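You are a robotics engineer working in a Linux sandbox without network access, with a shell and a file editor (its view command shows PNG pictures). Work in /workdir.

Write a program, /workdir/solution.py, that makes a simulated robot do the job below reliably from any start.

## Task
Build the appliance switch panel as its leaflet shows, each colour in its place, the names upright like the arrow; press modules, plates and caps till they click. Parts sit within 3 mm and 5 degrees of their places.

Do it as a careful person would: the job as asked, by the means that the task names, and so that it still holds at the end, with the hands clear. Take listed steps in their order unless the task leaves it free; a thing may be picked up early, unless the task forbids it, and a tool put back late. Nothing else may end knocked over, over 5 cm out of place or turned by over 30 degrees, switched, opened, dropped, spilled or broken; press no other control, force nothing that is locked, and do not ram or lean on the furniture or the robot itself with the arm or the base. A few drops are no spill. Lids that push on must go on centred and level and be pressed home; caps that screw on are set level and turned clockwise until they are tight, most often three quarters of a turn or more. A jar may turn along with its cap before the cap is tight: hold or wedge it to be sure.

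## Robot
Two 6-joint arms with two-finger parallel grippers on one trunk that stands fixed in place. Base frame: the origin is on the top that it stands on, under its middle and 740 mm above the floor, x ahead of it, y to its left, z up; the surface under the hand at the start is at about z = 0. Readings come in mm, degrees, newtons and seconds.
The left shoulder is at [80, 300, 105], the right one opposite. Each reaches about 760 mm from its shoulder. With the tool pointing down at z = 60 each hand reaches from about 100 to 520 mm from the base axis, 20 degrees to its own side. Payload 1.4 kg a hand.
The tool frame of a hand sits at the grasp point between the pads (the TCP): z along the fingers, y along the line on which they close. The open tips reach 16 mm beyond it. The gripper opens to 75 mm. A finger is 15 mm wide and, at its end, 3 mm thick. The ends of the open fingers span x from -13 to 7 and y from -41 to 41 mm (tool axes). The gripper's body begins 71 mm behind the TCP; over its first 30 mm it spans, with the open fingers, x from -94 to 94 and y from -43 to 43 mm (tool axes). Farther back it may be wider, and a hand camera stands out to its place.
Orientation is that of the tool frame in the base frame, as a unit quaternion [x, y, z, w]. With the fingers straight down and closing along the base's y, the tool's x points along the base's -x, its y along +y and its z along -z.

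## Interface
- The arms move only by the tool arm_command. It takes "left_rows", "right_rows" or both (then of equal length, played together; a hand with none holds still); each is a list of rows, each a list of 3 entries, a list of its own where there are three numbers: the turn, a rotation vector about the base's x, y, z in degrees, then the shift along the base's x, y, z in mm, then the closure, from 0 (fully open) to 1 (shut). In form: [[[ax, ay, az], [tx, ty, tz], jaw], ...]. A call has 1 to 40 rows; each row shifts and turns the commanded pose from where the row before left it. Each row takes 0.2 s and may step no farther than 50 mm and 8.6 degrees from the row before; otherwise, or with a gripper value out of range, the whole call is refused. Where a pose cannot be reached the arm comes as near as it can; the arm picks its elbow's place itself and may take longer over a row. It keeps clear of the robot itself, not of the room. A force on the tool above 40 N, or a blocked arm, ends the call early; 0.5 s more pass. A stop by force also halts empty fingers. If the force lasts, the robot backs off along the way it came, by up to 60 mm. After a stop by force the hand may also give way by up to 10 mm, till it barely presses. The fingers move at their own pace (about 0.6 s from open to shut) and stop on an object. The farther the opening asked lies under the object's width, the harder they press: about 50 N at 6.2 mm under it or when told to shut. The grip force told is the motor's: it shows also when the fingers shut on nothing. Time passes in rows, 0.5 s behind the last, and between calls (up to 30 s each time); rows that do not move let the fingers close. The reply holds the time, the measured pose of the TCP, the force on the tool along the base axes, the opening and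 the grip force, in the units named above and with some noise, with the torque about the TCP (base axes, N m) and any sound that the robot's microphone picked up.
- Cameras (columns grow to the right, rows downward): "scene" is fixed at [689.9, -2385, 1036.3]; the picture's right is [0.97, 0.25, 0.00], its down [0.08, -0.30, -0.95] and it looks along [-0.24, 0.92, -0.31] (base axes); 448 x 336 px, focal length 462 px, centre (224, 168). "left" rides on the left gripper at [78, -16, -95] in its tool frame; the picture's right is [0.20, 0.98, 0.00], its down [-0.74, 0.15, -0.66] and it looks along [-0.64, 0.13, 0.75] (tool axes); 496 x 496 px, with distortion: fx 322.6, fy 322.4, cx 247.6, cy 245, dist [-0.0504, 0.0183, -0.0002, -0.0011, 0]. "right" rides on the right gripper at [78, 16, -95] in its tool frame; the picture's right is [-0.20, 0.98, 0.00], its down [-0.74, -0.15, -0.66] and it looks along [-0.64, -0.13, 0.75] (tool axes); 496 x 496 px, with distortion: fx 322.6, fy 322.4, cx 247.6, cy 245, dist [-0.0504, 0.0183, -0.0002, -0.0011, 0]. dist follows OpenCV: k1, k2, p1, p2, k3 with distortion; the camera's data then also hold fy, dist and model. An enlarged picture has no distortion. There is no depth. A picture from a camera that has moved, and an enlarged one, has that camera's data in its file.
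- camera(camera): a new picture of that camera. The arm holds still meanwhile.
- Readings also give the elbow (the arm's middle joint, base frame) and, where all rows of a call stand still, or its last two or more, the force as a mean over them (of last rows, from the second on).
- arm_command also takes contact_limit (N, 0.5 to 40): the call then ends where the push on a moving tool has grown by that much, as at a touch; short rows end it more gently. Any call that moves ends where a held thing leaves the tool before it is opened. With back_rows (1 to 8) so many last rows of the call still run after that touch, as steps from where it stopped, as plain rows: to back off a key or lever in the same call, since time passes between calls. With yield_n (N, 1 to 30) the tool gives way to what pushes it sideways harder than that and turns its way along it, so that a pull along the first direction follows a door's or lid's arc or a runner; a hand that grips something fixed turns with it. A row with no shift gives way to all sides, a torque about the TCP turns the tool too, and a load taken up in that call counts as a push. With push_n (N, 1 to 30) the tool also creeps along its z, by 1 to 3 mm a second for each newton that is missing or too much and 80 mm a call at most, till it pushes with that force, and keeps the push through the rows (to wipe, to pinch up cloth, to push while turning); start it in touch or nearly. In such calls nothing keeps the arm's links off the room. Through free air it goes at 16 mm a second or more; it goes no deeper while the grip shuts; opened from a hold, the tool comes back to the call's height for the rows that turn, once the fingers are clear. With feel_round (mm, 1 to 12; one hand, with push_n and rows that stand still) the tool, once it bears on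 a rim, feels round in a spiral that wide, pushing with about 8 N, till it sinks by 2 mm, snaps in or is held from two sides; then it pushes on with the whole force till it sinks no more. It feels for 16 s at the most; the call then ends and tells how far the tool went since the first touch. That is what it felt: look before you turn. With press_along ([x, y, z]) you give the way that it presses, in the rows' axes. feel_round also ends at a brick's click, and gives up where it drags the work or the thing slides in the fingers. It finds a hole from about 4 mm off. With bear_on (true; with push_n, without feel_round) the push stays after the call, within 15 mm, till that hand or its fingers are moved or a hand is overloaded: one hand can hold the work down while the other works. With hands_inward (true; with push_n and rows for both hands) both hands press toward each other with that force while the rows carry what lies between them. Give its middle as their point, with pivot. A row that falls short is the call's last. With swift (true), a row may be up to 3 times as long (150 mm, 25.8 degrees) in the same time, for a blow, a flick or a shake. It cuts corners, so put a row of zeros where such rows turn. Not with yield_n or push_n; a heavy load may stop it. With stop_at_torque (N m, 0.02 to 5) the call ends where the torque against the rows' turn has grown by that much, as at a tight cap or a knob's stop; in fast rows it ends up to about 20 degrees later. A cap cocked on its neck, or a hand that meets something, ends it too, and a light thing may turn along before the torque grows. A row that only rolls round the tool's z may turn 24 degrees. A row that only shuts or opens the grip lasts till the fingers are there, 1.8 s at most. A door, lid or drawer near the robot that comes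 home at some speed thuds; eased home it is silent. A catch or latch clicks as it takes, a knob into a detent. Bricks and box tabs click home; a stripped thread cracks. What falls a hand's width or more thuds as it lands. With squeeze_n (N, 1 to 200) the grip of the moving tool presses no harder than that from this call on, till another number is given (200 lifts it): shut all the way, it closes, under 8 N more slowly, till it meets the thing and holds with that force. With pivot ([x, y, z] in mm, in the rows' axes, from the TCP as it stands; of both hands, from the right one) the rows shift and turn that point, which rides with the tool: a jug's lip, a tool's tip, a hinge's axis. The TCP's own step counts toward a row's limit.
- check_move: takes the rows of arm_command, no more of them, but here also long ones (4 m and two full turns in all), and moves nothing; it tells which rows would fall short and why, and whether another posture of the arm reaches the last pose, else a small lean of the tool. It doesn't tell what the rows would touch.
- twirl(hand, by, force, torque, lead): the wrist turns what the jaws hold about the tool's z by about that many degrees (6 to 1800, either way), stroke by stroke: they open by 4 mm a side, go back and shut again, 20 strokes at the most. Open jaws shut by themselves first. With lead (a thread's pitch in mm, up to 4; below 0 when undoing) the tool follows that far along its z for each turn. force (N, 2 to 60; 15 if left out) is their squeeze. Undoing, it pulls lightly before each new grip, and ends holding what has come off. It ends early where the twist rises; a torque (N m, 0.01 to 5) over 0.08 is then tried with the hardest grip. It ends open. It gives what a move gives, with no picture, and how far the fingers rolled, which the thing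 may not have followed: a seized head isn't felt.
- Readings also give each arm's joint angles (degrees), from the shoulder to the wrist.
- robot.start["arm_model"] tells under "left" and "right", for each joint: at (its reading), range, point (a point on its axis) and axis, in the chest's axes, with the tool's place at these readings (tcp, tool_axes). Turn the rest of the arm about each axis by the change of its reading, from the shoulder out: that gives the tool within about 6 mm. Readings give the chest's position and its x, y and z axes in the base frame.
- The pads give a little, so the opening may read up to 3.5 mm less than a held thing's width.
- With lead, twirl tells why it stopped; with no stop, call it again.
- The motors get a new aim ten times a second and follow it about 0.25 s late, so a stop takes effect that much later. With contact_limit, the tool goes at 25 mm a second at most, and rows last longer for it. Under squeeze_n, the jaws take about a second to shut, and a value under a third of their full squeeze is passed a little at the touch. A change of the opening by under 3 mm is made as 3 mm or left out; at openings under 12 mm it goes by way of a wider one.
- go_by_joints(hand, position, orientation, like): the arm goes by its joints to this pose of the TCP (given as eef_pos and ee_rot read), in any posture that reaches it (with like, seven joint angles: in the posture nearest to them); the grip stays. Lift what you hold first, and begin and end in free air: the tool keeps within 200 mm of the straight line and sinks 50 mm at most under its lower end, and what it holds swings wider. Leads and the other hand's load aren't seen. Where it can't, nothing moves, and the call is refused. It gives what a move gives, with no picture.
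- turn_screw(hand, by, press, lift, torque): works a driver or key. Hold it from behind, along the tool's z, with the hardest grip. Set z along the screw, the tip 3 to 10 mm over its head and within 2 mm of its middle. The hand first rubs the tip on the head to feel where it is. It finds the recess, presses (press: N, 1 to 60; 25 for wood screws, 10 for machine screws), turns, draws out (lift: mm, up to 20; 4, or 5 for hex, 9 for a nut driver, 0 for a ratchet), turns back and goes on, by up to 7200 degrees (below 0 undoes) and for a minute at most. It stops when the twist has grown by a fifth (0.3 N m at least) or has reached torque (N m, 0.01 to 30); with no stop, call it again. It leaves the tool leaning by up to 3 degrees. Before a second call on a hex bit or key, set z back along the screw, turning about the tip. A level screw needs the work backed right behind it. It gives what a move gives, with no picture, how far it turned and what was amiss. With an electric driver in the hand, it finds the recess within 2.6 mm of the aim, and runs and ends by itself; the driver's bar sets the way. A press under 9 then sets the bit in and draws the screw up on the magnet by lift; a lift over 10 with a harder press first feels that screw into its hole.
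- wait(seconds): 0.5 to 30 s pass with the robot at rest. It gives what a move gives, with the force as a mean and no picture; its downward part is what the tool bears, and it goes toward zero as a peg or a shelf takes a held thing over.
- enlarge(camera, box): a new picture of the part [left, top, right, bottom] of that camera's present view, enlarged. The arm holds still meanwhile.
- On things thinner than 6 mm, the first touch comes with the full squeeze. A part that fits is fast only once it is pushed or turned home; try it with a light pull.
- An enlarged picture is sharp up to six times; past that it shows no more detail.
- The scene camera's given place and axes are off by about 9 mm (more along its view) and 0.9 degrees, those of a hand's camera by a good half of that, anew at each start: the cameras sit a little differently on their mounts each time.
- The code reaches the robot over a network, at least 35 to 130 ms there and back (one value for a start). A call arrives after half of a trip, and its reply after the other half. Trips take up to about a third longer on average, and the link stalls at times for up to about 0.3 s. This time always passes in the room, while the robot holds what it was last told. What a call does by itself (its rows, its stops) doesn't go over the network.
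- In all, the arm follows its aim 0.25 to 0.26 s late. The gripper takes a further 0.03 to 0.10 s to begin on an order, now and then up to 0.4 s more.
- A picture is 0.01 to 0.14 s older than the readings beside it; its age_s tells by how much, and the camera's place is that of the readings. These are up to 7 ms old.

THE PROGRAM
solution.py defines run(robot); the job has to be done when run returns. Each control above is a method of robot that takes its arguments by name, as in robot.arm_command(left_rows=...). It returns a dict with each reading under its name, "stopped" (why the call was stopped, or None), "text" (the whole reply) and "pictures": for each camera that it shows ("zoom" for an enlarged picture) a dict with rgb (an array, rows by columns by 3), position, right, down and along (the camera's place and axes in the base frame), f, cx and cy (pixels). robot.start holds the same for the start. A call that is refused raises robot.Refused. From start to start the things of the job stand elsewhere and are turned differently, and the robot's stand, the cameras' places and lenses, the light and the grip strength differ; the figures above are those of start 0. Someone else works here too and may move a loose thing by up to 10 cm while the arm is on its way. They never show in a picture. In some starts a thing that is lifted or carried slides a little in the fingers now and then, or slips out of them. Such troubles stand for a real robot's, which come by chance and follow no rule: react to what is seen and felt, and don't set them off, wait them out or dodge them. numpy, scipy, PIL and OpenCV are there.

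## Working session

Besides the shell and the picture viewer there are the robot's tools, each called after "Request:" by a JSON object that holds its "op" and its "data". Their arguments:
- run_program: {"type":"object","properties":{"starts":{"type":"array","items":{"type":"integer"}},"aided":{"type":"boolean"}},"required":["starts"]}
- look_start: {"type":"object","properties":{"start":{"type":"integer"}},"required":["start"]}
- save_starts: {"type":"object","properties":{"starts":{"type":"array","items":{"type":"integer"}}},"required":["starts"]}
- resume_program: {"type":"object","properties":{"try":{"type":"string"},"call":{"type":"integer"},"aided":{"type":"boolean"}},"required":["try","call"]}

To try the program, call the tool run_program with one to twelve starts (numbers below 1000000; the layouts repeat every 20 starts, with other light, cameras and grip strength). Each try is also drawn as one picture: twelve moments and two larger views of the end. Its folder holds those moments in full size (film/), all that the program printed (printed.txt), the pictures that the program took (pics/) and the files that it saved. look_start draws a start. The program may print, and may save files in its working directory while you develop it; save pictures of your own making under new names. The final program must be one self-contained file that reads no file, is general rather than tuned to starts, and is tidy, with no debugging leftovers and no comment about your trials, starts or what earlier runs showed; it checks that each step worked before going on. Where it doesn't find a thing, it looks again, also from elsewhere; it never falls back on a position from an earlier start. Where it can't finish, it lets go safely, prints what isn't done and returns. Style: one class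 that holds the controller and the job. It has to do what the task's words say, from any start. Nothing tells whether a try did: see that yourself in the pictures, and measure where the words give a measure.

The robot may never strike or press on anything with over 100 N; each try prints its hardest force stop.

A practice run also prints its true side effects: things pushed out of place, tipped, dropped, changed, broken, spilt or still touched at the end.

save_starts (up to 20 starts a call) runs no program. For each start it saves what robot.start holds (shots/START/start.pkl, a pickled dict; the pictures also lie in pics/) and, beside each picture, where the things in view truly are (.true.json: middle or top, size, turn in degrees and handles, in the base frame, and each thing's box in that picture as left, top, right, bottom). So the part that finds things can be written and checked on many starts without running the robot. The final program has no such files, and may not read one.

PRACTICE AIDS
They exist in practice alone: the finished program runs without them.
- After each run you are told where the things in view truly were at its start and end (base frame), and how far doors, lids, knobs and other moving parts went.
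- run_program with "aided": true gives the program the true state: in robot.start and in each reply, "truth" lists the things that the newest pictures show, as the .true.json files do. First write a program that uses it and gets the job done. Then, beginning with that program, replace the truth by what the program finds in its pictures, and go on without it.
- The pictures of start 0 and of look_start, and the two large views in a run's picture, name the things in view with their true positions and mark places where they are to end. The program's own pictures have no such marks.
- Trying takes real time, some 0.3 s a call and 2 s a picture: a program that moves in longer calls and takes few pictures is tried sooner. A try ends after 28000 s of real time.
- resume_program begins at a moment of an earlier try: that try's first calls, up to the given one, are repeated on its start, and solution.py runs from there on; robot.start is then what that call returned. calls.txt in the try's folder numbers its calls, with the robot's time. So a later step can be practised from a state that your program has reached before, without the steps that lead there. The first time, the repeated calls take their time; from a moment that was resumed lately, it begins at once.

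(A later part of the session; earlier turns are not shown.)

```bash
cd /workdir/dev; ls -la; wc -l p*.py; cat build.sh
```

```text
total 328
drwxr-xr-x 2 agent agent  4096 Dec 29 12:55 .
drwxr-xr-x 8 agent agent  4096 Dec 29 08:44 ..
-rw-r--r-- 1 agent agent   701 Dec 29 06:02 a3.py
-rw-r--r-- 1 agent agent   967 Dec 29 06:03 a3b.py
-rw-r--r-- 1 agent agent  3493 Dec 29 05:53 ba.py
-rw-r--r-- 1 agent agent   656 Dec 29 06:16 ba2.py
-rw-r--r-- 1 agent agent  2291 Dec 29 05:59 base.py
-rwxr-xr-x 1 agent agent   289 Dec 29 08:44 build.sh
-rw-r--r-- 1 agent agent  4537 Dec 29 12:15 debug.py
-rw-r--r-- 1 agent agent   756 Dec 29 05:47 e1.py
-rw-r--r-- 1 agent agent  1252 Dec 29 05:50 e2.py
-rw-r--r-- 1 agent agent   386 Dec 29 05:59 e3.py
-rw-r--r-- 1 agent agent  1146 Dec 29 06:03 e4.py
-rw-r--r-- 1 agent agent   812 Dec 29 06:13 e5.py
-rw-r--r-- 1 agent agent   612 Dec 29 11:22 ed.py
-rw-r--r-- 1 agent agent   560 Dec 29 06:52 f1.py
-rw-r--r-- 1 agent agent  1151 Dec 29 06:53 f2.py
-rw-r--r-- 1 agent agent  1791 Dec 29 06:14 fing.py
-rw-r--r-- 1 agent agent  2247 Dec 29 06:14 fing2.py
-rw-r--r-- 1 agent agent    49 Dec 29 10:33 full.py
-rw-r--r-- 1 agent agent  1101 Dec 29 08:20 g1.py
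-rw-r--r-- 1 agent agent  2141 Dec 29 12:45 g10.py
-rw-r--r-- 1 agent agent   600 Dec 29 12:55 g11.py
-rw-r--r-- 1 agent agent   747 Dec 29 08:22 g2.py
-rw-r--r-- 1 agent agent  1411 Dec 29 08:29 g3.py
-rw-r--r-- 1 agent agent   699 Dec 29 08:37 g4.py
-rw-r--r-- 1 agent agent   941 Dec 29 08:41 g5.py
-rw-r--r-- 1 agent agent   540 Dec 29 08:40 g6.py
-rw-r--r-- 1 agent agent  1632 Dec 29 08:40 g7.py
-rw-r--r-- 1 agent agent   460 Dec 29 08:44 g8.py
-rw-r--r-- 1 agent agent   396 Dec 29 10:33 g9.py
-rw-r--r-- 1 agent agent  3758 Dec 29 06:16 geo.py
-rw-r--r-- 1 agent agent   599 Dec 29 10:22 h1.py
-rw-r--r-- 1 agent agent   679 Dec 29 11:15 h2.py
-rw-r--r-- 1 agent agent   788 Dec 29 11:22 h3.py
-rw-r--r-- 1 agent agent   764 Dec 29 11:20 h4.py
-rw-r--r-- 1 agent agent   756 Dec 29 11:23 h5.py
-rw-r--r-- 1 agent agent   293 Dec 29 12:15 h6.py
-rw-r--r-- 1 agent agent  2652 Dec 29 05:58 k2.py
-rw-r--r-- 1 agent agent  1704 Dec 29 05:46 kin.py
-rw-r--r-- 1 agent agent   984 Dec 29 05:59 kinb.py
-rw-r--r-- 1 agent agent   342 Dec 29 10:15 lg.py
-rw-r--r-- 1 agent agent  1003 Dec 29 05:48 mont.py
-rw-r--r-- 1 agent agent  1660 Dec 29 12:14 off.py
-rw-r--r-- 1 agent agent   711 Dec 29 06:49 ov.py
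-rw-r--r-- 1 agent agent 34507 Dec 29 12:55 p1_model.py
-rw-r--r-- 1 agent agent 16543 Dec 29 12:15 p2_arm.py
-rw-r--r-- 1 agent agent 10052 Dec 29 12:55 p3_see.py
-rw-r--r-- 1 agent agent 15071 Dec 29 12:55 p4_find.py
-rw-r--r-- 1 agent agent 24171 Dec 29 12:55 p5_job.py
-rw-r--r-- 1 agent agent  1496 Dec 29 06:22 t1.py
-rw-r--r-- 1 agent agent  2060 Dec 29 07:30 t2.py
-rw-r--r-- 1 agent agent  1305 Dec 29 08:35 t3.py
-rw-r--r-- 1 agent agent  1052 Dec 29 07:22 t4.py
-rw-r--r-- 1 agent agent   705 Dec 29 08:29 t5.py
-rw-r--r-- 1 agent agent   848 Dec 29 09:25 t6.py
-rw-r--r-- 1 agent agent  2322 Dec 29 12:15 t7.py
-rw-r--r-- 1 agent agent  6040 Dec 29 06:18 vis.py
   681 p1_model.py
   309 p2_arm.py
   172 p3_see.py
   253 p4_find.py
   462 p5_job.py
  1877 total
#!/bin/bash
cd /workdir/dev
if [ -z "$1" ]; then cat p1_model.py p2_arm.py p3_see.py p4_find.py p5_job.py > ../solution.py
else cat p1_model.py p2_arm.py p3_see.py p4_find.py p5_job.py debug.py $1 > ../solution.py; fi
python3 -c "import ast;ast.parse(open('/workdir/solution.py').read())"
```

```bash
cd /workdir/dev; cat p1_model.py p2_arm.py
```

```text
"""Builds the appliance switch panel with the right arm, guided by its hand camera.

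The arm's readings are too coarse for the fits of this kit, so every picture is matched against
an edge model of the kit. That gives the hand's true pose, and the joints are nudged until the
part stands over its place.

Poses are 4 x 4 matrices in mm. Unless said otherwise they are in the kit's frame: origin on the
table under the panel's middle, y along the panel's arrow, z up. A part's own frame lies in the
middle of its underside.
"""
import functools
import itertools
import re
from types import SimpleNamespace

import cv2
import numpy as np
from scipy.spatial import ConvexHull
from scipy.spatial.transform import Rotation

# Dimensions of the kit (mm).
BOARD_TOP, RAIL_TOP, RACK_TOP, TILE_TOP, BOX_TOP, PIN_TOP = 12.0, 20.0, 26.0, 34.1, 65.8, 72.0
SWITCH_ROW, FUSE_ROW = 40.0, -40.0
WINDOWS = (-42.0, -14.0, 14.0, 42.0)
ARROW, LABEL_ROW = (-95.1, 60.4), -80.0
RACK_HOLES = ((-165.0, -9.0), (-165.0, 27.0), (-165.0, 63.0), (-165.0, 99.0))
FRAME_HIGH, PLATE_HIGH, CAP_HIGH, FUSE_HIGH = 7.0, 12.0, 16.0, 25.0
FLANGE_LOW, FLANGE_TOP, MODULE_HIGH = 22.3, 30.2, 38.0
FRAME_SEAT, MODULE_SEAT, PLATE_SEAT, FUSE_SEAT, CAP_SEAT, RACK_SEAT = 66.0, 51.0, 73.3, 72.5, 89.0, 15.3

# The gripper, in the tool's frame.
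FINGER_TIP, FINGER_HALF, FULL_OPENING = 16.0, 6.0, 75.0
BODY_POINTS = list(itertools.product(np.linspace(-94, 94, 12), np.linspace(-43, 43, 5), (-66, -100)))
MOST_LEAN = 39.0    # degrees that the hand can lean, its fingertips on the table, before its body meets that

# The six joints: how stiff they are (N mm a degree), and how much each counts in comparing postures.
STIFFNESS = np.radians([80e3, 80e3, 80e3, 10e3, 10e3, 10e3])
FRICTION = np.array([0.55, 1.05, 0.7, 0.7, 0.7, 0.65])     # degrees that a joint trails its command
POSTURE_SCALE = np.array([1.0, 1.0, 0.7, 0.5, 0.5, 0.3])

# Colours, as the logarithms of red and of blue against green.
COLOURS = {"red": (0.8, -0.1), "yellow": (0.14, -1.05), "green": (-0.6, -0.4), "blue": (-0.42, 0.48),
           "grey": (-0.03, 0.02), "wood": (0.2, -0.33)}
SWITCH_COLOURS = ("red", "yellow", "green", "blue")

# How each kind of part is handled.
#   count: how many the kit has;  turns: the turns that leave it as it was
#   holds: the ways to seat it: heading of the hand, width between the pads, height of the fingertips
#   handles: the ways just to move it: a point, the turn that lays y along the closing line, the width
#   rests: the ways it may lie (tipped by, rolled by), first the one from which it is best taken
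#   rim: how far above its seat it first meets anything;  catch: the same for its latch, if it has one
#   fit: how well it has to stand over its place (mm along, and degrees about, each axis)
ROUND, LONG = ("fuse", "cap"), ("frame", "plate")
ANY_WAY = tuple(range(0, 360, 30))
BAR = dict(count=2, turns=(0, 180), rests=[(0, 0)], fit=(0.4, 0.4, 1.5, 1.5, 0.8, 0.4),
           handles=[((x, 0, 4), "z", 0, 52.0) for x in (0, -45, 45)])
MODULE = dict(count=4, rests=[(0, 0), (83.6, 0), (77.4, 90), (180, 0)], fit=(0.35, 0.35, 1.5, 2, 2, 0.9),
              handles=[((0, 0, 26), "z", 0, 42.0), ((0, 0, 26), "z", 90, 26.0)], squeeze=50, rim=22.0, catch=6.7)
KINDS = {
    "frame": SimpleNamespace(holds=[(yaw, 52.0, 1.2) for yaw in (0, 180)], squeeze=40, rim=5.0, catch=None, **BAR),
    "plate": SimpleNamespace(holds=[(yaw, 52.0, 3.0) for yaw in (0, 180)], squeeze=50, rim=8.0, catch=3.0, **BAR),
    "switch": SimpleNamespace(turns=(0,), holds=[(yaw, 42.0, FLANGE_LOW + 1.6) for yaw in (0, 180)], **MODULE),
    "holder": SimpleNamespace(turns=(0, 180), holds=[(yaw, 42.0, FLANGE_LOW + 1.8) for yaw in (0, 180)]
                              + [(yaw, 20.6, FLANGE_TOP + 1.6) for yaw in (90, 270)], **MODULE),
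    "fuse": SimpleNamespace(count=4, turns=ANY_WAY, holds=[(yaw, 6.2, 17.5) for yaw in ANY_WAY],
                            handles=[((0, 0, 19), "z", yaw, 6.2) for yaw in ANY_WAY[:6]]
                            + [((0, y, 12.5), "x", 90, 25.0) for y in (0, -4, 4)],
                            rests=[(0, 0), (90, 0)], squeeze=25, rim=16.5, catch=None, fit=(0.22, 0.22, 1.5, 2, 2, 20)),
    "cap": SimpleNamespace(count=4, turns=ANY_WAY, holds=[(yaw, 15.0, 7.0) for yaw in ANY_WAY],
                           handles=[((0, 0, 10), "z", yaw, 15.0) for yaw in ANY_WAY[:6]] + [((0, 0, 8), "x", 90, 16.0)],
                           rests=[(0, 0), (90, 0), (180, 0)], squeeze=45, rim=8.5, catch=3.0,
                           fit=(0.3, 0.3, 1.5, 2, 2, 20)),
}

OTHER_END = np.array([[-1, 0, 0, 0], [0, 1, 0, 0], [0, 0, -1, FUSE_HIGH], [0, 0, 0, 1]])     # a fuse, upside down

# How far a fit may move a thing that rests on a known level, and one that lies askew.
ON_LEVEL, ASKEW = (3, 3, 0.02, 0.02, 0.02, 3), (3, 3, 2, 5, 5, 5)

# The heights at which a stray part may come to rest.
LEVELS = (0.0, BOARD_TOP, RAIL_TOP, RACK_TOP, TILE_TOP, BOX_TOP, FRAME_SEAT + FRAME_HIGH, PLATE_SEAT + PLATE_HIGH)

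# The points that the hand looks at in a search: first those that show all of the board, then those round it.
BOARD_STATIONS = [(220, -30), (240, 60), (-240, 60), (-240, -60), (0, 0), (330, -40), (-330, 20)]
OTHER_STATIONS = [(120, -110), (-120, -110), (120, 100), (-120, 100), (400, 60), (380, -150), (240, -180), (60, -190),
                  (-400, -60), (-400, 100)]

# Where a part is aimed in successive tries to get it in, beside the place as measured (mm).
ASIDES = ((0, 0), (0, 0), (0.6, 0), (-0.6, 0), (0, 0.6), (0, -0.6), (1.1, 0), (-1.1, 0))


def pose(turn=np.eye(3), at=(0, 0, 0)):
    matrix = np.eye(4)
    matrix[:3, :3], matrix[:3, 3] = turn, at
    return matrix


def shift(x=0.0, y=0.0, z=0.0):
    return pose(at=(x, y, z))


def spin(axis, degrees):
    return pose(Rotation.from_euler(axis, degrees, degrees=True).as_matrix())


def inverse(matrix):
    return pose(matrix[:3, :3].T, -matrix[:3, :3].T @ matrix[:3, 3])


def carry(matrix, points):
    return np.asarray(points, float) @ matrix[:3, :3].T + matrix[:3, 3]


def from_twist(twist):
    """The pose of a shift (mm) and a rotation vector (degrees)."""
    return pose(Rotation.from_rotvec(twist[3:], degrees=True).as_matrix(), twist[:3])


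def to_twist(matrix):
    return np.r_[matrix[:3, 3], Rotation.from_matrix(matrix[:3, :3]).as_rotvec(degrees=True)]


def gap(now, goal):
    """The shift and turn that take one pose to another, along the axes both are given in."""
    return to_twist(pose(goal[:3, :3] @ now[:3, :3].T, goal[:3, 3] - now[:3, 3]))


def moved(matrix, step):
    """The pose that lies such a gap away."""
    return pose(from_twist(step)[:3, :3] @ matrix[:3, :3], matrix[:3, 3] + step[:3])


def squared(matrix):
    """The rotation nearest to a rounded one."""
    left, _, right = np.linalg.svd(np.asarray(matrix, float))
    return left @ right


def heading(matrix):
    return np.degrees(np.arctan2(matrix[1, 0], matrix[0, 0]))


def lean(matrix):
    return np.degrees(np.arccos(np.clip(matrix[2, 2], -1, 1)))


def levelled(matrix):
    return shift(*matrix[:3, 3]) @ spin("z", heading(matrix))


def pointing_down(yaw, pitch):
    """The tool looking along the heading yaw, its fingers leaning forward by pitch."""
    return spin("z", yaw) @ spin("y", 180 - pitch)


# A shape is a list of edge points, of upright cylinders and of convex solids that hide what lies
# behind them. An edge point is its place, its direction, the normals of the two faces that meet
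# there, and the radius by which the edge is rounded.

def new_shape(step=1.5):
    return SimpleNamespace(edges=[], posts=[], solids=[], corners=[], cores=[], step=step)


def add_edge(shape, start, end, face_a=(0, 0, 0), face_b=(0, 0, 0), radius=0.0):
    start, end = np.array(start, float), np.array(end, float)
    length = np.linalg.norm(end - start)
    way, margin = (end - start) / length, min(1.0, 0.3 * length)
    for along in np.linspace(margin, length - margin, max(2, int(length / shape.step))):
        shape.edges.append([*(start + along * way), *way, *face_a, *face_b, radius])


def add_rectangle(shape, x, y, wide, deep, z, up=1, outward=1, radius=0.0):
    corners = [(x + a * wide / 2, y + b * deep / 2, z) for a, b in ((-1, -1), (1, -1), (1, 1), (-1, 1))]
    for k, side in enumerate(((0, -1, 0), (1, 0, 0), (0, 1, 0), (-1, 0, 0))):
        add_edge(shape, corners[k], corners[(k + 1) % 4], np.multiply(side, outward), (0, 0, up), radius)


def add_ring(shape, x, y, radius, z):
    for angle in np.linspace(0, 2 * np.pi, max(20, int(2 * np.pi * radius / shape.step)), endpoint=False):
        c, s = np.cos(angle), np.sin(angle)
        shape.edges.append([x + radius * c, y + radius * s, z, -s, c, 0, *[0] * 7])


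def add_solid(shape, corners):
    shape.solids.append(np.unique(ConvexHull(corners).equations.round(5), axis=0))
    shape.corners.extend(corners)
    shape.cores.append(np.mean(corners, axis=0))


def add_block(shape, x, y, wide, deep, low, high):
    add_solid(shape, list(itertools.product((x - wide / 2, x + wide / 2), (y - deep / 2, y + deep / 2), (low, high))))


def add_outline(shape, x, y, wide, deep, low, high, radius=0.0):
    add_rectangle(shape, x, y, wide, deep, high, 1, 1, radius)
    add_rectangle(shape, x, y, wide, deep, low, -1, 1, radius)
    for a, b in itertools.product((-1, 1), repeat=2):
        corner = x + a * wide / 2, y + b * deep / 2
        add_edge(shape, (*corner, low), (*corner, high), (a, 0, 0), (0, b, 0), radius)


def add_box(shape, x, y, wide, deep, low, high, radius=0.0):
    add_outline(shape, x, y, wide, deep, low, high, radius)
    add_block(shape, x, y, wide, deep, low, high)


def add_post(shape, x, y, radius, low, high):
    shape.posts.append((x, y, radius, low, high))
    angles = np.linspace(0, 2 * np.pi, 12, endpoint=False)
    add_solid(shape, [(x + radius * np.cos(a), y + radius * np.sin(a), z) for a in angles for z in (low, high)])


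def finished(shape):
    shape.edges, shape.corners = np.array(shape.edges, float).reshape(-1, 13), np.array(shape.corners, float)
    return shape


def board_shape():
    shape = new_shape(3.0)
    add_box(shape, 0, 0, 740, 250, 0, BOARD_TOP)
    for x in (-350, -220, 220, 350):
        add_box(shape, x, 45.8, 8, 143.6, BOARD_TOP, RAIL_TOP)
    add_box(shape, -165, 45.1, 24.2, 140.3, BOARD_TOP, RACK_TOP)
    return finished(shape)


def panel_shape():
    shape = new_shape(2.0)
    add_box(shape, 0, 0, 230, 190, BOARD_TOP, TILE_TOP, 0.8)
    add_rectangle(shape, *ARROW, 26.1, 40.5, TILE_TOP)
    for y in (SWITCH_ROW, FUSE_ROW):
        add_outline(shape, 0, y, 146, 52, TILE_TOP, BOX_TOP, 0.5)
        add_rectangle(shape, 0, y, 116, 44, BOX_TOP, 1, -1, 0.5)
        for side in (-1, 1):
            add_block(shape, 0, y + 24 * side, 146, 4, TILE_TOP, BOX_TOP)
            add_block(shape, 65.5 * side, y, 15, 52, TILE_TOP, BOX_TOP)
            add_post(shape, 65 * side, y, 2.4, BOX_TOP, BOX_TOP + 3)
    return finished(shape)


def grid_shape(high, window_deep, underside, radius):
    """A frame or a front plate: a slab with four windows whose walls end at the underside."""
    shape = new_shape(2.0)
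    add_outline(shape, 0, 0, 146, 52, 0, high, radius)
    for x in WINDOWS:
        add_rectangle(shape, x, 0, 21.9, window_deep, high, 1, -1, radius)
        add_rectangle(shape, x, 0, 21.9, window_deep, underside, -1, -1, radius)
    for side in (-1, 1):
        add_block(shape, 0, side * (52 + window_deep) / 4, 146, (52 - window_deep) / 2, 0, high)
        add_block(shape, 63 * side, 0, 20, 52, 0, high)
        if underside == 0:
            add_ring(shape, 65 * side, 0, 2.6, high)
    for x in (-28, 0, 28):
        add_block(shape, x, 0, 6, 52, underside, high)
    return finished(shape)


def module_shape(has_hole):
    shape = new_shape(1.2)
    add_box(shape, 0, 0, 21, 32, 0, FLANGE_LOW, 1.6)
    add_box(shape, 0, 0, 26, 42, FLANGE_LOW, FLANGE_TOP, 0.3)
    if has_hole:
        add_box(shape, 0, 0, 20.6, 29.8, FLANGE_TOP, MODULE_HIGH, 0.3)
        add_ring(shape, 0, 0, 3.6, MODULE_HIGH)
    else:
        add_box(shape, 0, 0, 20.9, 29.9, FLANGE_TOP, MODULE_HIGH + 0.6, 1.5)
    return finished(shape)


def fuse_shape():
    shape = new_shape(0.5)
    add_post(shape, 0, 0, 2.98, 5.5, 19.5)
    for low, high in ((0.5, 5.5), (19.5, FUSE_HIGH - 0.6)):
        add_post(shape, 0, 0, 3.12, low, high)
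        add_ring(shape, 0, 0, 3.12, low)
        add_ring(shape, 0, 0, 3.12, high)
    add_ring(shape, 0, 0, 2.5, FUSE_HIGH)
    shape.corners.append((0, 0, 0))
    return finished(shape)


def cap_shape():
    shape = new_shape(0.7)
    add_post(shape, 0, 0, 7.45, 0, CAP_HIGH - 1)
    for radius, z in ((4.7, 0), (3.5, 0.2), (7.2, 0), (7.5, CAP_HIGH - 1), (6.5, CAP_HIGH)):
        add_ring(shape, 0, 0, radius, z)
    shape.corners.append((0, 0, CAP_HIGH))
    return finished(shape)


def leaflet_shape():
    """The leaflet, leaning back from the middle of its lower edge."""
    shape = new_shape(4.0)
    face = [(-210, 0, 1.5), (210, 0, 1.5), (210, 193, 265), (-210, 193, 265)]
    for k in range(4):
        add_edge(shape, face[k], face[k - 1])
    add_solid(shape, face + [(x, y, 0) for x in (-210, 210) for y in (0, 193)])
    return finished(shape)


def gripper_shape(opening):
    shape = new_shape(1.0)
    for side in (-1, 1):
        def at(x, y, z):
            return x, side * (opening / 2 + y), z
        for start, end in (((-6, 0, 15.5), (-47.1, 2.4, -30)), ((5, 0.5, 16), (-5, 0.5, 16)),
                           ((6, 3.1, 15), (5.5, 8.2, -11.3)), ((5.5, 8.2, -11.3), (5.5, 19.4, -38)),
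                           ((6, 0, 15), (7.6, 2.2, -38)), ((6, 0.3, 16), (6, 2.8, 16))):
            add_edge(shape, at(*start), at(*end))
        knee = [at(x, y, -11.3) for x in (7.5, -31) for y in (0.5, 8.8)]
        add_solid(shape, knee + [at(x, y, 16.6) for x in (6.6, -6.6) for y in (-0.4, 3.6)])
        add_solid(shape, knee + [at(x, y, -64) for x in (9, -80) for y in (2, 32)])
    add_block(shape, -30, 0, 110, 180, -110, -58)
    return finished(shape)


SHAPES = {
    "board": board_shape(),
    "panel": panel_shape(),
    "leaflet": leaflet_shape(),
    "frame": grid_shape(FRAME_HIGH, 32.9, 0, 0.4),
    "plate": grid_shape(PLATE_HIGH, 31.5, PLATE_HIGH - 3, 0.2),
    "switch": module_shape(False),
    "holder": module_shape(True),
    "fuse": fuse_shape(),
    "cap": cap_shape(),
}


def new_thing(kind, place):
    return SimpleNamespace(kind=kind, shape=SHAPES[kind], pose=place, spread=ON_LEVEL, colour=None, share=0.0,
                           seated=False, on_panel=kind == "panel")


def lowest(shape, place):
    return carry(place, shape.corners)[:, 2].min()


def grounded(shape, turn):
    """The pose in which a shape, turned so, touches the level z = 0 with its middle over the origin."""
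    middle = carry(turn, (shape.corners.min(0) + shape.corners.max(0)) / 2)
    return shift(-middle[0], -middle[1], -lowest(shape, turn)) @ turn


def rests(kind):
    """The poses in which a part may lie at the origin. Tipped over, its top points along -x."""
< truncated lines 347-707 >
        self.lag = np.tile(FRICTION, (2, 1))    # the friction as learnt, each way
        self.jaw = 0.0

        self.kit = np.eye(4)                    # the kit in the base frame
        self.view = make_view(robot.start["pictures"]["right"])
        self.mount = inverse(self.read_tool()) @ self.view.read     # the camera in the tool's frame
        self.balance = np.ones(3)               # takes out the camera's colour cast
        self.board, self.panel = new_thing("board", np.eye(4)), new_thing("panel", np.eye(4))
        self.things = [self.board, self.panel]
        self.steps = []
        self.search_turns = itertools.cycle((0, -60, 30, -90))     # each search begins from another side
        self.held, self.grip = None, None       # the part in the hand, and its pose in the tool's frame
        self.grip_share = 0.0                   # how well its edges were last seen
        self.grip_width = 0.0

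    # ------------------------------------------------------------------ kinematics

    def read_tool(self):
        return pose(Rotation.from_quat(self.reply["right_ee_rot"]).as_matrix(), self.reply["right_eef_pos"])

    def read_joints(self):
        """The joint angles, made finer than they are told by the tool's pose."""
        angles = np.array(self.reply["right_joint angles"], float)[self.joint_numbers]
        tool, rates = self.forward(angles), self.jacobian(angles)
        weights = np.r_[[10.0] * 3, [14.0] * 3]
        system = np.vstack([rates * weights[:, None], 14 * np.eye(6)])
        wanted = np.r_[gap(tool, self.read_tool()) * weights, np.zeros(6)]
        return angles + np.linalg.lstsq(system, wanted, rcond=None)[0]

    def links(self, angles):
        """The motion of each link from the model's posture, from the shoulder out."""
        turns = Rotation.from_rotvec(self.joint_axes * (angles - self.joint_zero)[:, None], degrees=True).as_matrix()
        steps = [pose(turn, point - turn @ point) for turn, point in zip(turns, self.joint_points)]
        return list(itertools.accumulate(steps, np.matmul))

    def forward(self, angles):
        return self.links(angles)[-1] @ self.tool_zero

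    def jacobian(self, angles, point=None):
        """The shift of a point on the tool (the TCP by default) and the turn for a degree of each joint."""
        links = self.links(angles)
        point = (links[-1] @ self.tool_zero)[:3, 3] if point is None else point
        axes = np.array([link[:3, :3] @ axis for link, axis in zip(links, self.joint_axes)])
        places = np.array([carry(link, place) for link, place in zip(links, self.joint_points)])
        return np.c_[np.radians(np.cross(axes, point - places)), axes].T

    def solve(self, goal, angles):
        """The joint angles near the given ones for a tool pose in the base frame, or None."""
        angles = np.array(angles, float)
        for _ in range(40):
            error = gap(self.forward(angles), goal)
            if np.abs(error).max() < 0.005:
                return angles
            rates = self.jacobian(angles)
            step = np.linalg.solve(rates.T @ rates + 1e-4 * np.eye(6), rates.T @ error)
            angles += step / max(1.0, np.abs(step).max() / 20)
            angles[2] = max(angles[2], 15.0)
        return None

    def posture(self, tool, margin=1.5):
        """The readings at which the tool truly has this pose, or None if the arm can't take it."""
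        goal = self.kit @ tool
        bearing = np.degrees(np.arctan2(*(goal[:2, 3] - self.joint_points[0, :2])[::-1]))
        roll = (bearing - heading(goal)) % 360 - 180
        angles = self.solve(goal, (bearing, 20, 85, 65, 90, roll))
        if angles is None:
            return None
        angles -= self.offsets
        inside = (angles > self.joint_range[:, 0] + margin) & (angles < self.joint_range[:, 1] - margin)
        return angles if inside.all() and angles[2] > 20 + 2.5 * margin else None

    def easy_posture(self, tool):
        """Like posture, but the tool leans outward as far as it must to get to its place."""
        outward = inverse(self.kit)[:3, :3] @ np.r_[(self.kit @ tool)[:2, 3] - self.joint_points[0, :2], 0]
        hinge = np.cross(outward, (0, 0, 1)) / np.linalg.norm(outward)
        for tilt in range(0, 61, 2):
            angles = self.posture(moved(tool, np.r_[0, 0, 0, hinge * tilt]), 3)
            if angles is not None:
                return angles
        return None

    def learn(self, tool):
        """Takes in the tool's pose as seen. Each new posture refines the kit's place and the joints' bias."""
        if all(np.linalg.norm((angles - self.joints) * POSTURE_SCALE) > 8 for angles, _ in self.sightings):
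            self.sightings.append((self.joints, tool))
            weights, priors = np.array([1, 1, 1, 3, 3, 3.0]), np.r_[0.7, 0.7, 0.7, 0.3, 0.3, 0.3, 0, 0, 0.05, 1, 1, 0]
            for _ in range(3):
                rates, errors = [np.diag(priors)], [-priors * np.r_[self.bias, to_twist(
                    self.kit @ spin("z", -heading(self.kit)))]]
                for angles, seen in self.sightings:
                    kit_rates = np.eye(6)
                    kit_rates[:3, 3:] = np.radians(np.cross(np.eye(3), self.kit[:3, :3] @ seen[:3, 3])).T
                    rates.append(np.c_[self.jacobian(angles + self.bias), -kit_rates] * weights[:, None])
                    errors.append(gap(self.forward(angles + self.bias), self.kit @ seen) * weights)
                step = np.linalg.lstsq(np.vstack(rates), np.concatenate(errors), rcond=None)[0]
                self.bias, self.kit = self.bias + step[:6], moved(self.kit, step[6:])
        angles = self.solve(self.kit @ tool, self.joints + self.bias)
        self.offsets = self.bias if angles is None else angles - self.joints

    def tool_at(self, angles):
        return inverse(self.kit) @ self.forward(angles + self.offsets)

    def rates_at(self, point):
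        """The shift of a point that rides with the tool, and the turn, for a degree of each joint."""
        rates = self.jacobian(self.joints + self.offsets, carry(self.kit, point))
        return np.kron(np.eye(2), self.kit[:3, :3].T) @ rates

    @property
    def tool(self):
        return self.tool_at(self.joints)

    @property
    def opening(self):
        return self.reply["right_gripper_width"]

    # ------------------------------------------------------------------ motion

    def take_reply(self, reply):
        self.reply = self.listen(reply)
        self.joints = self.read_joints()

    def listen(self, reply):
        for sound in re.findall("snap|click|pop", " ".join(re.findall("^heard.*", reply["text"], re.MULTILINE))):
            self.clicked = sound != "pop"
            self.latches += 1 if self.clicked else -1
        return reply

    def play(self, postures, **options):
        """Commands one posture a row, putting in more rows where a step would be too long."""
        rows = []
        for angles in postures:
            goal = self.forward(angles)
            step = gap(self.aim, goal)
            count = int(max(np.linalg.norm(step[:3]) / 45, np.linalg.norm(step[3:]) / 8)) + 1
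            rows += [[(step[3:] / count).tolist(), (step[:3] / count).tolist(), self.jaw]] * count
            self.aim = goal
        for first in range(0, len(rows), 40):
            self.take_reply(self.robot.arm_command(right_rows=rows[first:first + 40], **options))
            short = self.reply["stopped"] or "out of reach" in self.reply["text"]
            if short:
                self.aim = self.forward(self.joints)
            if short and not self.reply["stopped"]:
                self.anchor()
            if self.held and (self.opening < self.grip_width - 3 or "left the tool" in str(self.reply["stopped"])):
                self.take_reply(self.robot.wait(seconds=1.5))
                self.grip_width = self.opening
                if self.opening < 2:
                    raise LookupError("it slipped out of the fingers")
            if short:
                return False
        return True

    def anchor(self):
        """Commands the present aim outright, so that the rows that follow start from a known pose."""
        try:
            self.take_reply(self.robot.go_by_joints(
                hand="right", position=self.aim[:3, 3].tolist(), like=list(self.reply["right_joint angles"]),
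                orientation=Rotation.from_matrix(self.aim[:3, :3]).as_quat().tolist()))
        except self.robot.Refused:
            pass

    def lead(self, step):
        """What the command has to add to a step of the joints to overcome their friction."""
        return np.where(step > 0, self.lag[0], -self.lag[1]) * (step != 0)

    def follow(self, postures, pace=25.0):
        """Goes through the postures at so many mm a row, with the joints' friction made up for."""
        if any(goal is None for goal in postures):
            return False
        path = [self.joints]
        for goal in postures:
            start, step = path[-1], gap(self.forward(path[-1]), self.forward(goal))
            count = int(max(np.linalg.norm(step[:3]) / pace, np.abs(goal - start).max() / 7)) + 1
            path += [start + (goal - start) * k / count for k in range(1, count + 1)]
        aims = []
        for before, angles in zip(path, path[1:]):
            step = angles - before
            aims.append(angles + 0.7 * self.lead(step) * np.minimum(np.abs(step) / 0.15, 1))
        return self.play(aims + [aims[-1], path[-1]])

    def straight(self, tool, pace=12.0):
        """Moves the tool along a straight line to a pose."""
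        start = self.tool
        step = gap(start, tool)
        count = int(np.linalg.norm(step[:3]) / 12) + 1
        stops = [moved(start, step * k / count) for k in range(1, count + 1)]
        postures = [self.posture(stop) for stop in stops]
        return self.follow([self.easy_posture(stop) if angles is None else angles
                            for stop, angles in zip(stops, postures)], pace)

    def raised(self, tool):
        """The tool's pose, lifted until the hand and what it holds, should that swing, pass over everything."""
        top = max(carry(thing.pose, thing.shape.corners)[:, 2].max() for thing in self.kit_things())
        low = carry(tool, hand_points(self.opening))[:, 2].min()
        for swing in (-35, 0, 35) if self.held else ():
            low = min(low, lowest(self.held.shape, self.swung(tool, swing)))
        return shift(z=max(0.0, top + 24 - low)) @ tool

    def swung(self, tool, angle):
        """The held part's pose, had it swung by an angle between the fingertips."""
        return tool @ shift(z=FINGER_TIP - 2) @ spin("y", angle) @ shift(z=2 - FINGER_TIP) @ self.grip

    def rise(self):
        clear = self.raised(self.tool)
        return clear[2, 3] < self.tool[2, 3] + 3 or self.straight(clear, 25.0)

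    def travel(self, tool):
        """Rises clear of everything and swings across to a pose, or to above it if it lies lower.

        Tells whether the arm got there.
        """
        for _ in range(3):
            start, end = self.raised(self.tool), self.raised(tool)
            if not self.rise():
                continue
            self.offsets, self.lag = self.bias, (self.lag + FRICTION) / 2
            first, last, across = self.joints, self.easy_posture(end), []
            if last is None:
                return False
            for share in np.linspace(0, 1, int(np.abs(last - first).max() / 6) + 2)[1:-1]:
                between = self.tool_at(first + share * (last - first))
                between[2, 3] = (1 - share) * start[2, 3] + share * end[2, 3]
                across.append(self.easy_posture(self.raised(between)))
            if self.follow([angles for angles in across if angles is not None] + [last], 30.0):
                self.anchor()
                return True
        return False

    def lowered(self, point, drop):
        """The posture in which the shoulder alone has lowered a point that rides with the tool."""
        return self.joints - np.eye(6)[1] * drop / self.rates_at(point)[2, 1]

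    def sink(self, point, drop):
        """Lowers a point by the shoulder alone: the other joints stick, so that it keeps its line."""
        goal = self.lowered(point, drop)
        for effort in (0.85, 1.25, 1.65):
            step = np.eye(6)[1] * (goal - self.joints)
            if step[1] * np.sign(drop) < 0.3:
                break
            count, lead = int(abs(step[1]) / 0.3) + 1, effort * FRICTION * np.sign(step)
            self.play([self.joints + step * min(1.0, k / count) + lead for k in range(1, count + 2)])

    def push(self, point, force):
        """Presses straight down at a point, by commanding each joint past its place by its share of the force."""
        return self.play([self.joints - force * np.degrees(self.rates_at(point)[2]) / STIFFNESS] * 4)

    def can_reach(self, angles):
        """Whether the arm keeps clear of the robot's own body in a posture."""
        step = gap(self.aim, self.forward(angles))
        reply = self.robot.check_move(right_rows=[[step[3:].tolist(), step[:3].tolist(), self.jaw]])
        return "robot's body" not in reply["text"]

    def nudge(self, point, error, tolerance):
        """Lessens the error of a point on the tool with a short pulse of a few joints.

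        A joint sticks and then slips by a scattered amount, so only the joints move whose gain
        outweighs their scatter. The pulses' strength is learnt from how far they went.
        """
        rates = self.rates_at(point) / tolerance[:, None]
        wanted, best, step = error / tolerance, np.inf, np.zeros(6)
        for moving in itertools.product((False, True), repeat=6):
            used = rates[:, moving]
            sizes = (used ** 2).sum(0)
            part = np.linalg.solve(used.T @ used + np.diag(0.005 * sizes + 1e-6), used.T @ wanted)
            scatter = np.minimum(0.05 + 0.35 * np.abs(part), 0.16)
            cost = ((wanted - used @ part) ** 2).sum() + 0.6 * (sizes * scatter ** 2).sum()
            if any(moving) and cost < best:
                best, step = cost, np.zeros(6)
                step[list(moving)] = part
        before = self.joints
        self.play([before + step + self.lead(step)] * 2 + [before + step] * 2)
        self.note("      nudge", error, step, self.joints - before, self.lead(step), quiet=True)
        short = np.abs(step) - (self.joints - before) * np.sign(step)
        for k in np.nonzero(step)[0]:
            stuck = short[k] > 0.8 * abs(step[k])
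            change = max(0.12, 0.5 * short[k]) if stuck else 0.5 * short[k]
            way = int(step[k] < 0)
            self.lag[way, k] = np.clip(self.lag[way, k] + np.clip(change, -0.25, 0.25), 0.1, 2 * FRICTION[k])

    def set_opening(self, opening, **options):
        self.jaw = float(np.clip(1 - opening / FULL_OPENING, 0, 1))
        self.play([self.joints] * (6 if options else 3), **options)
```

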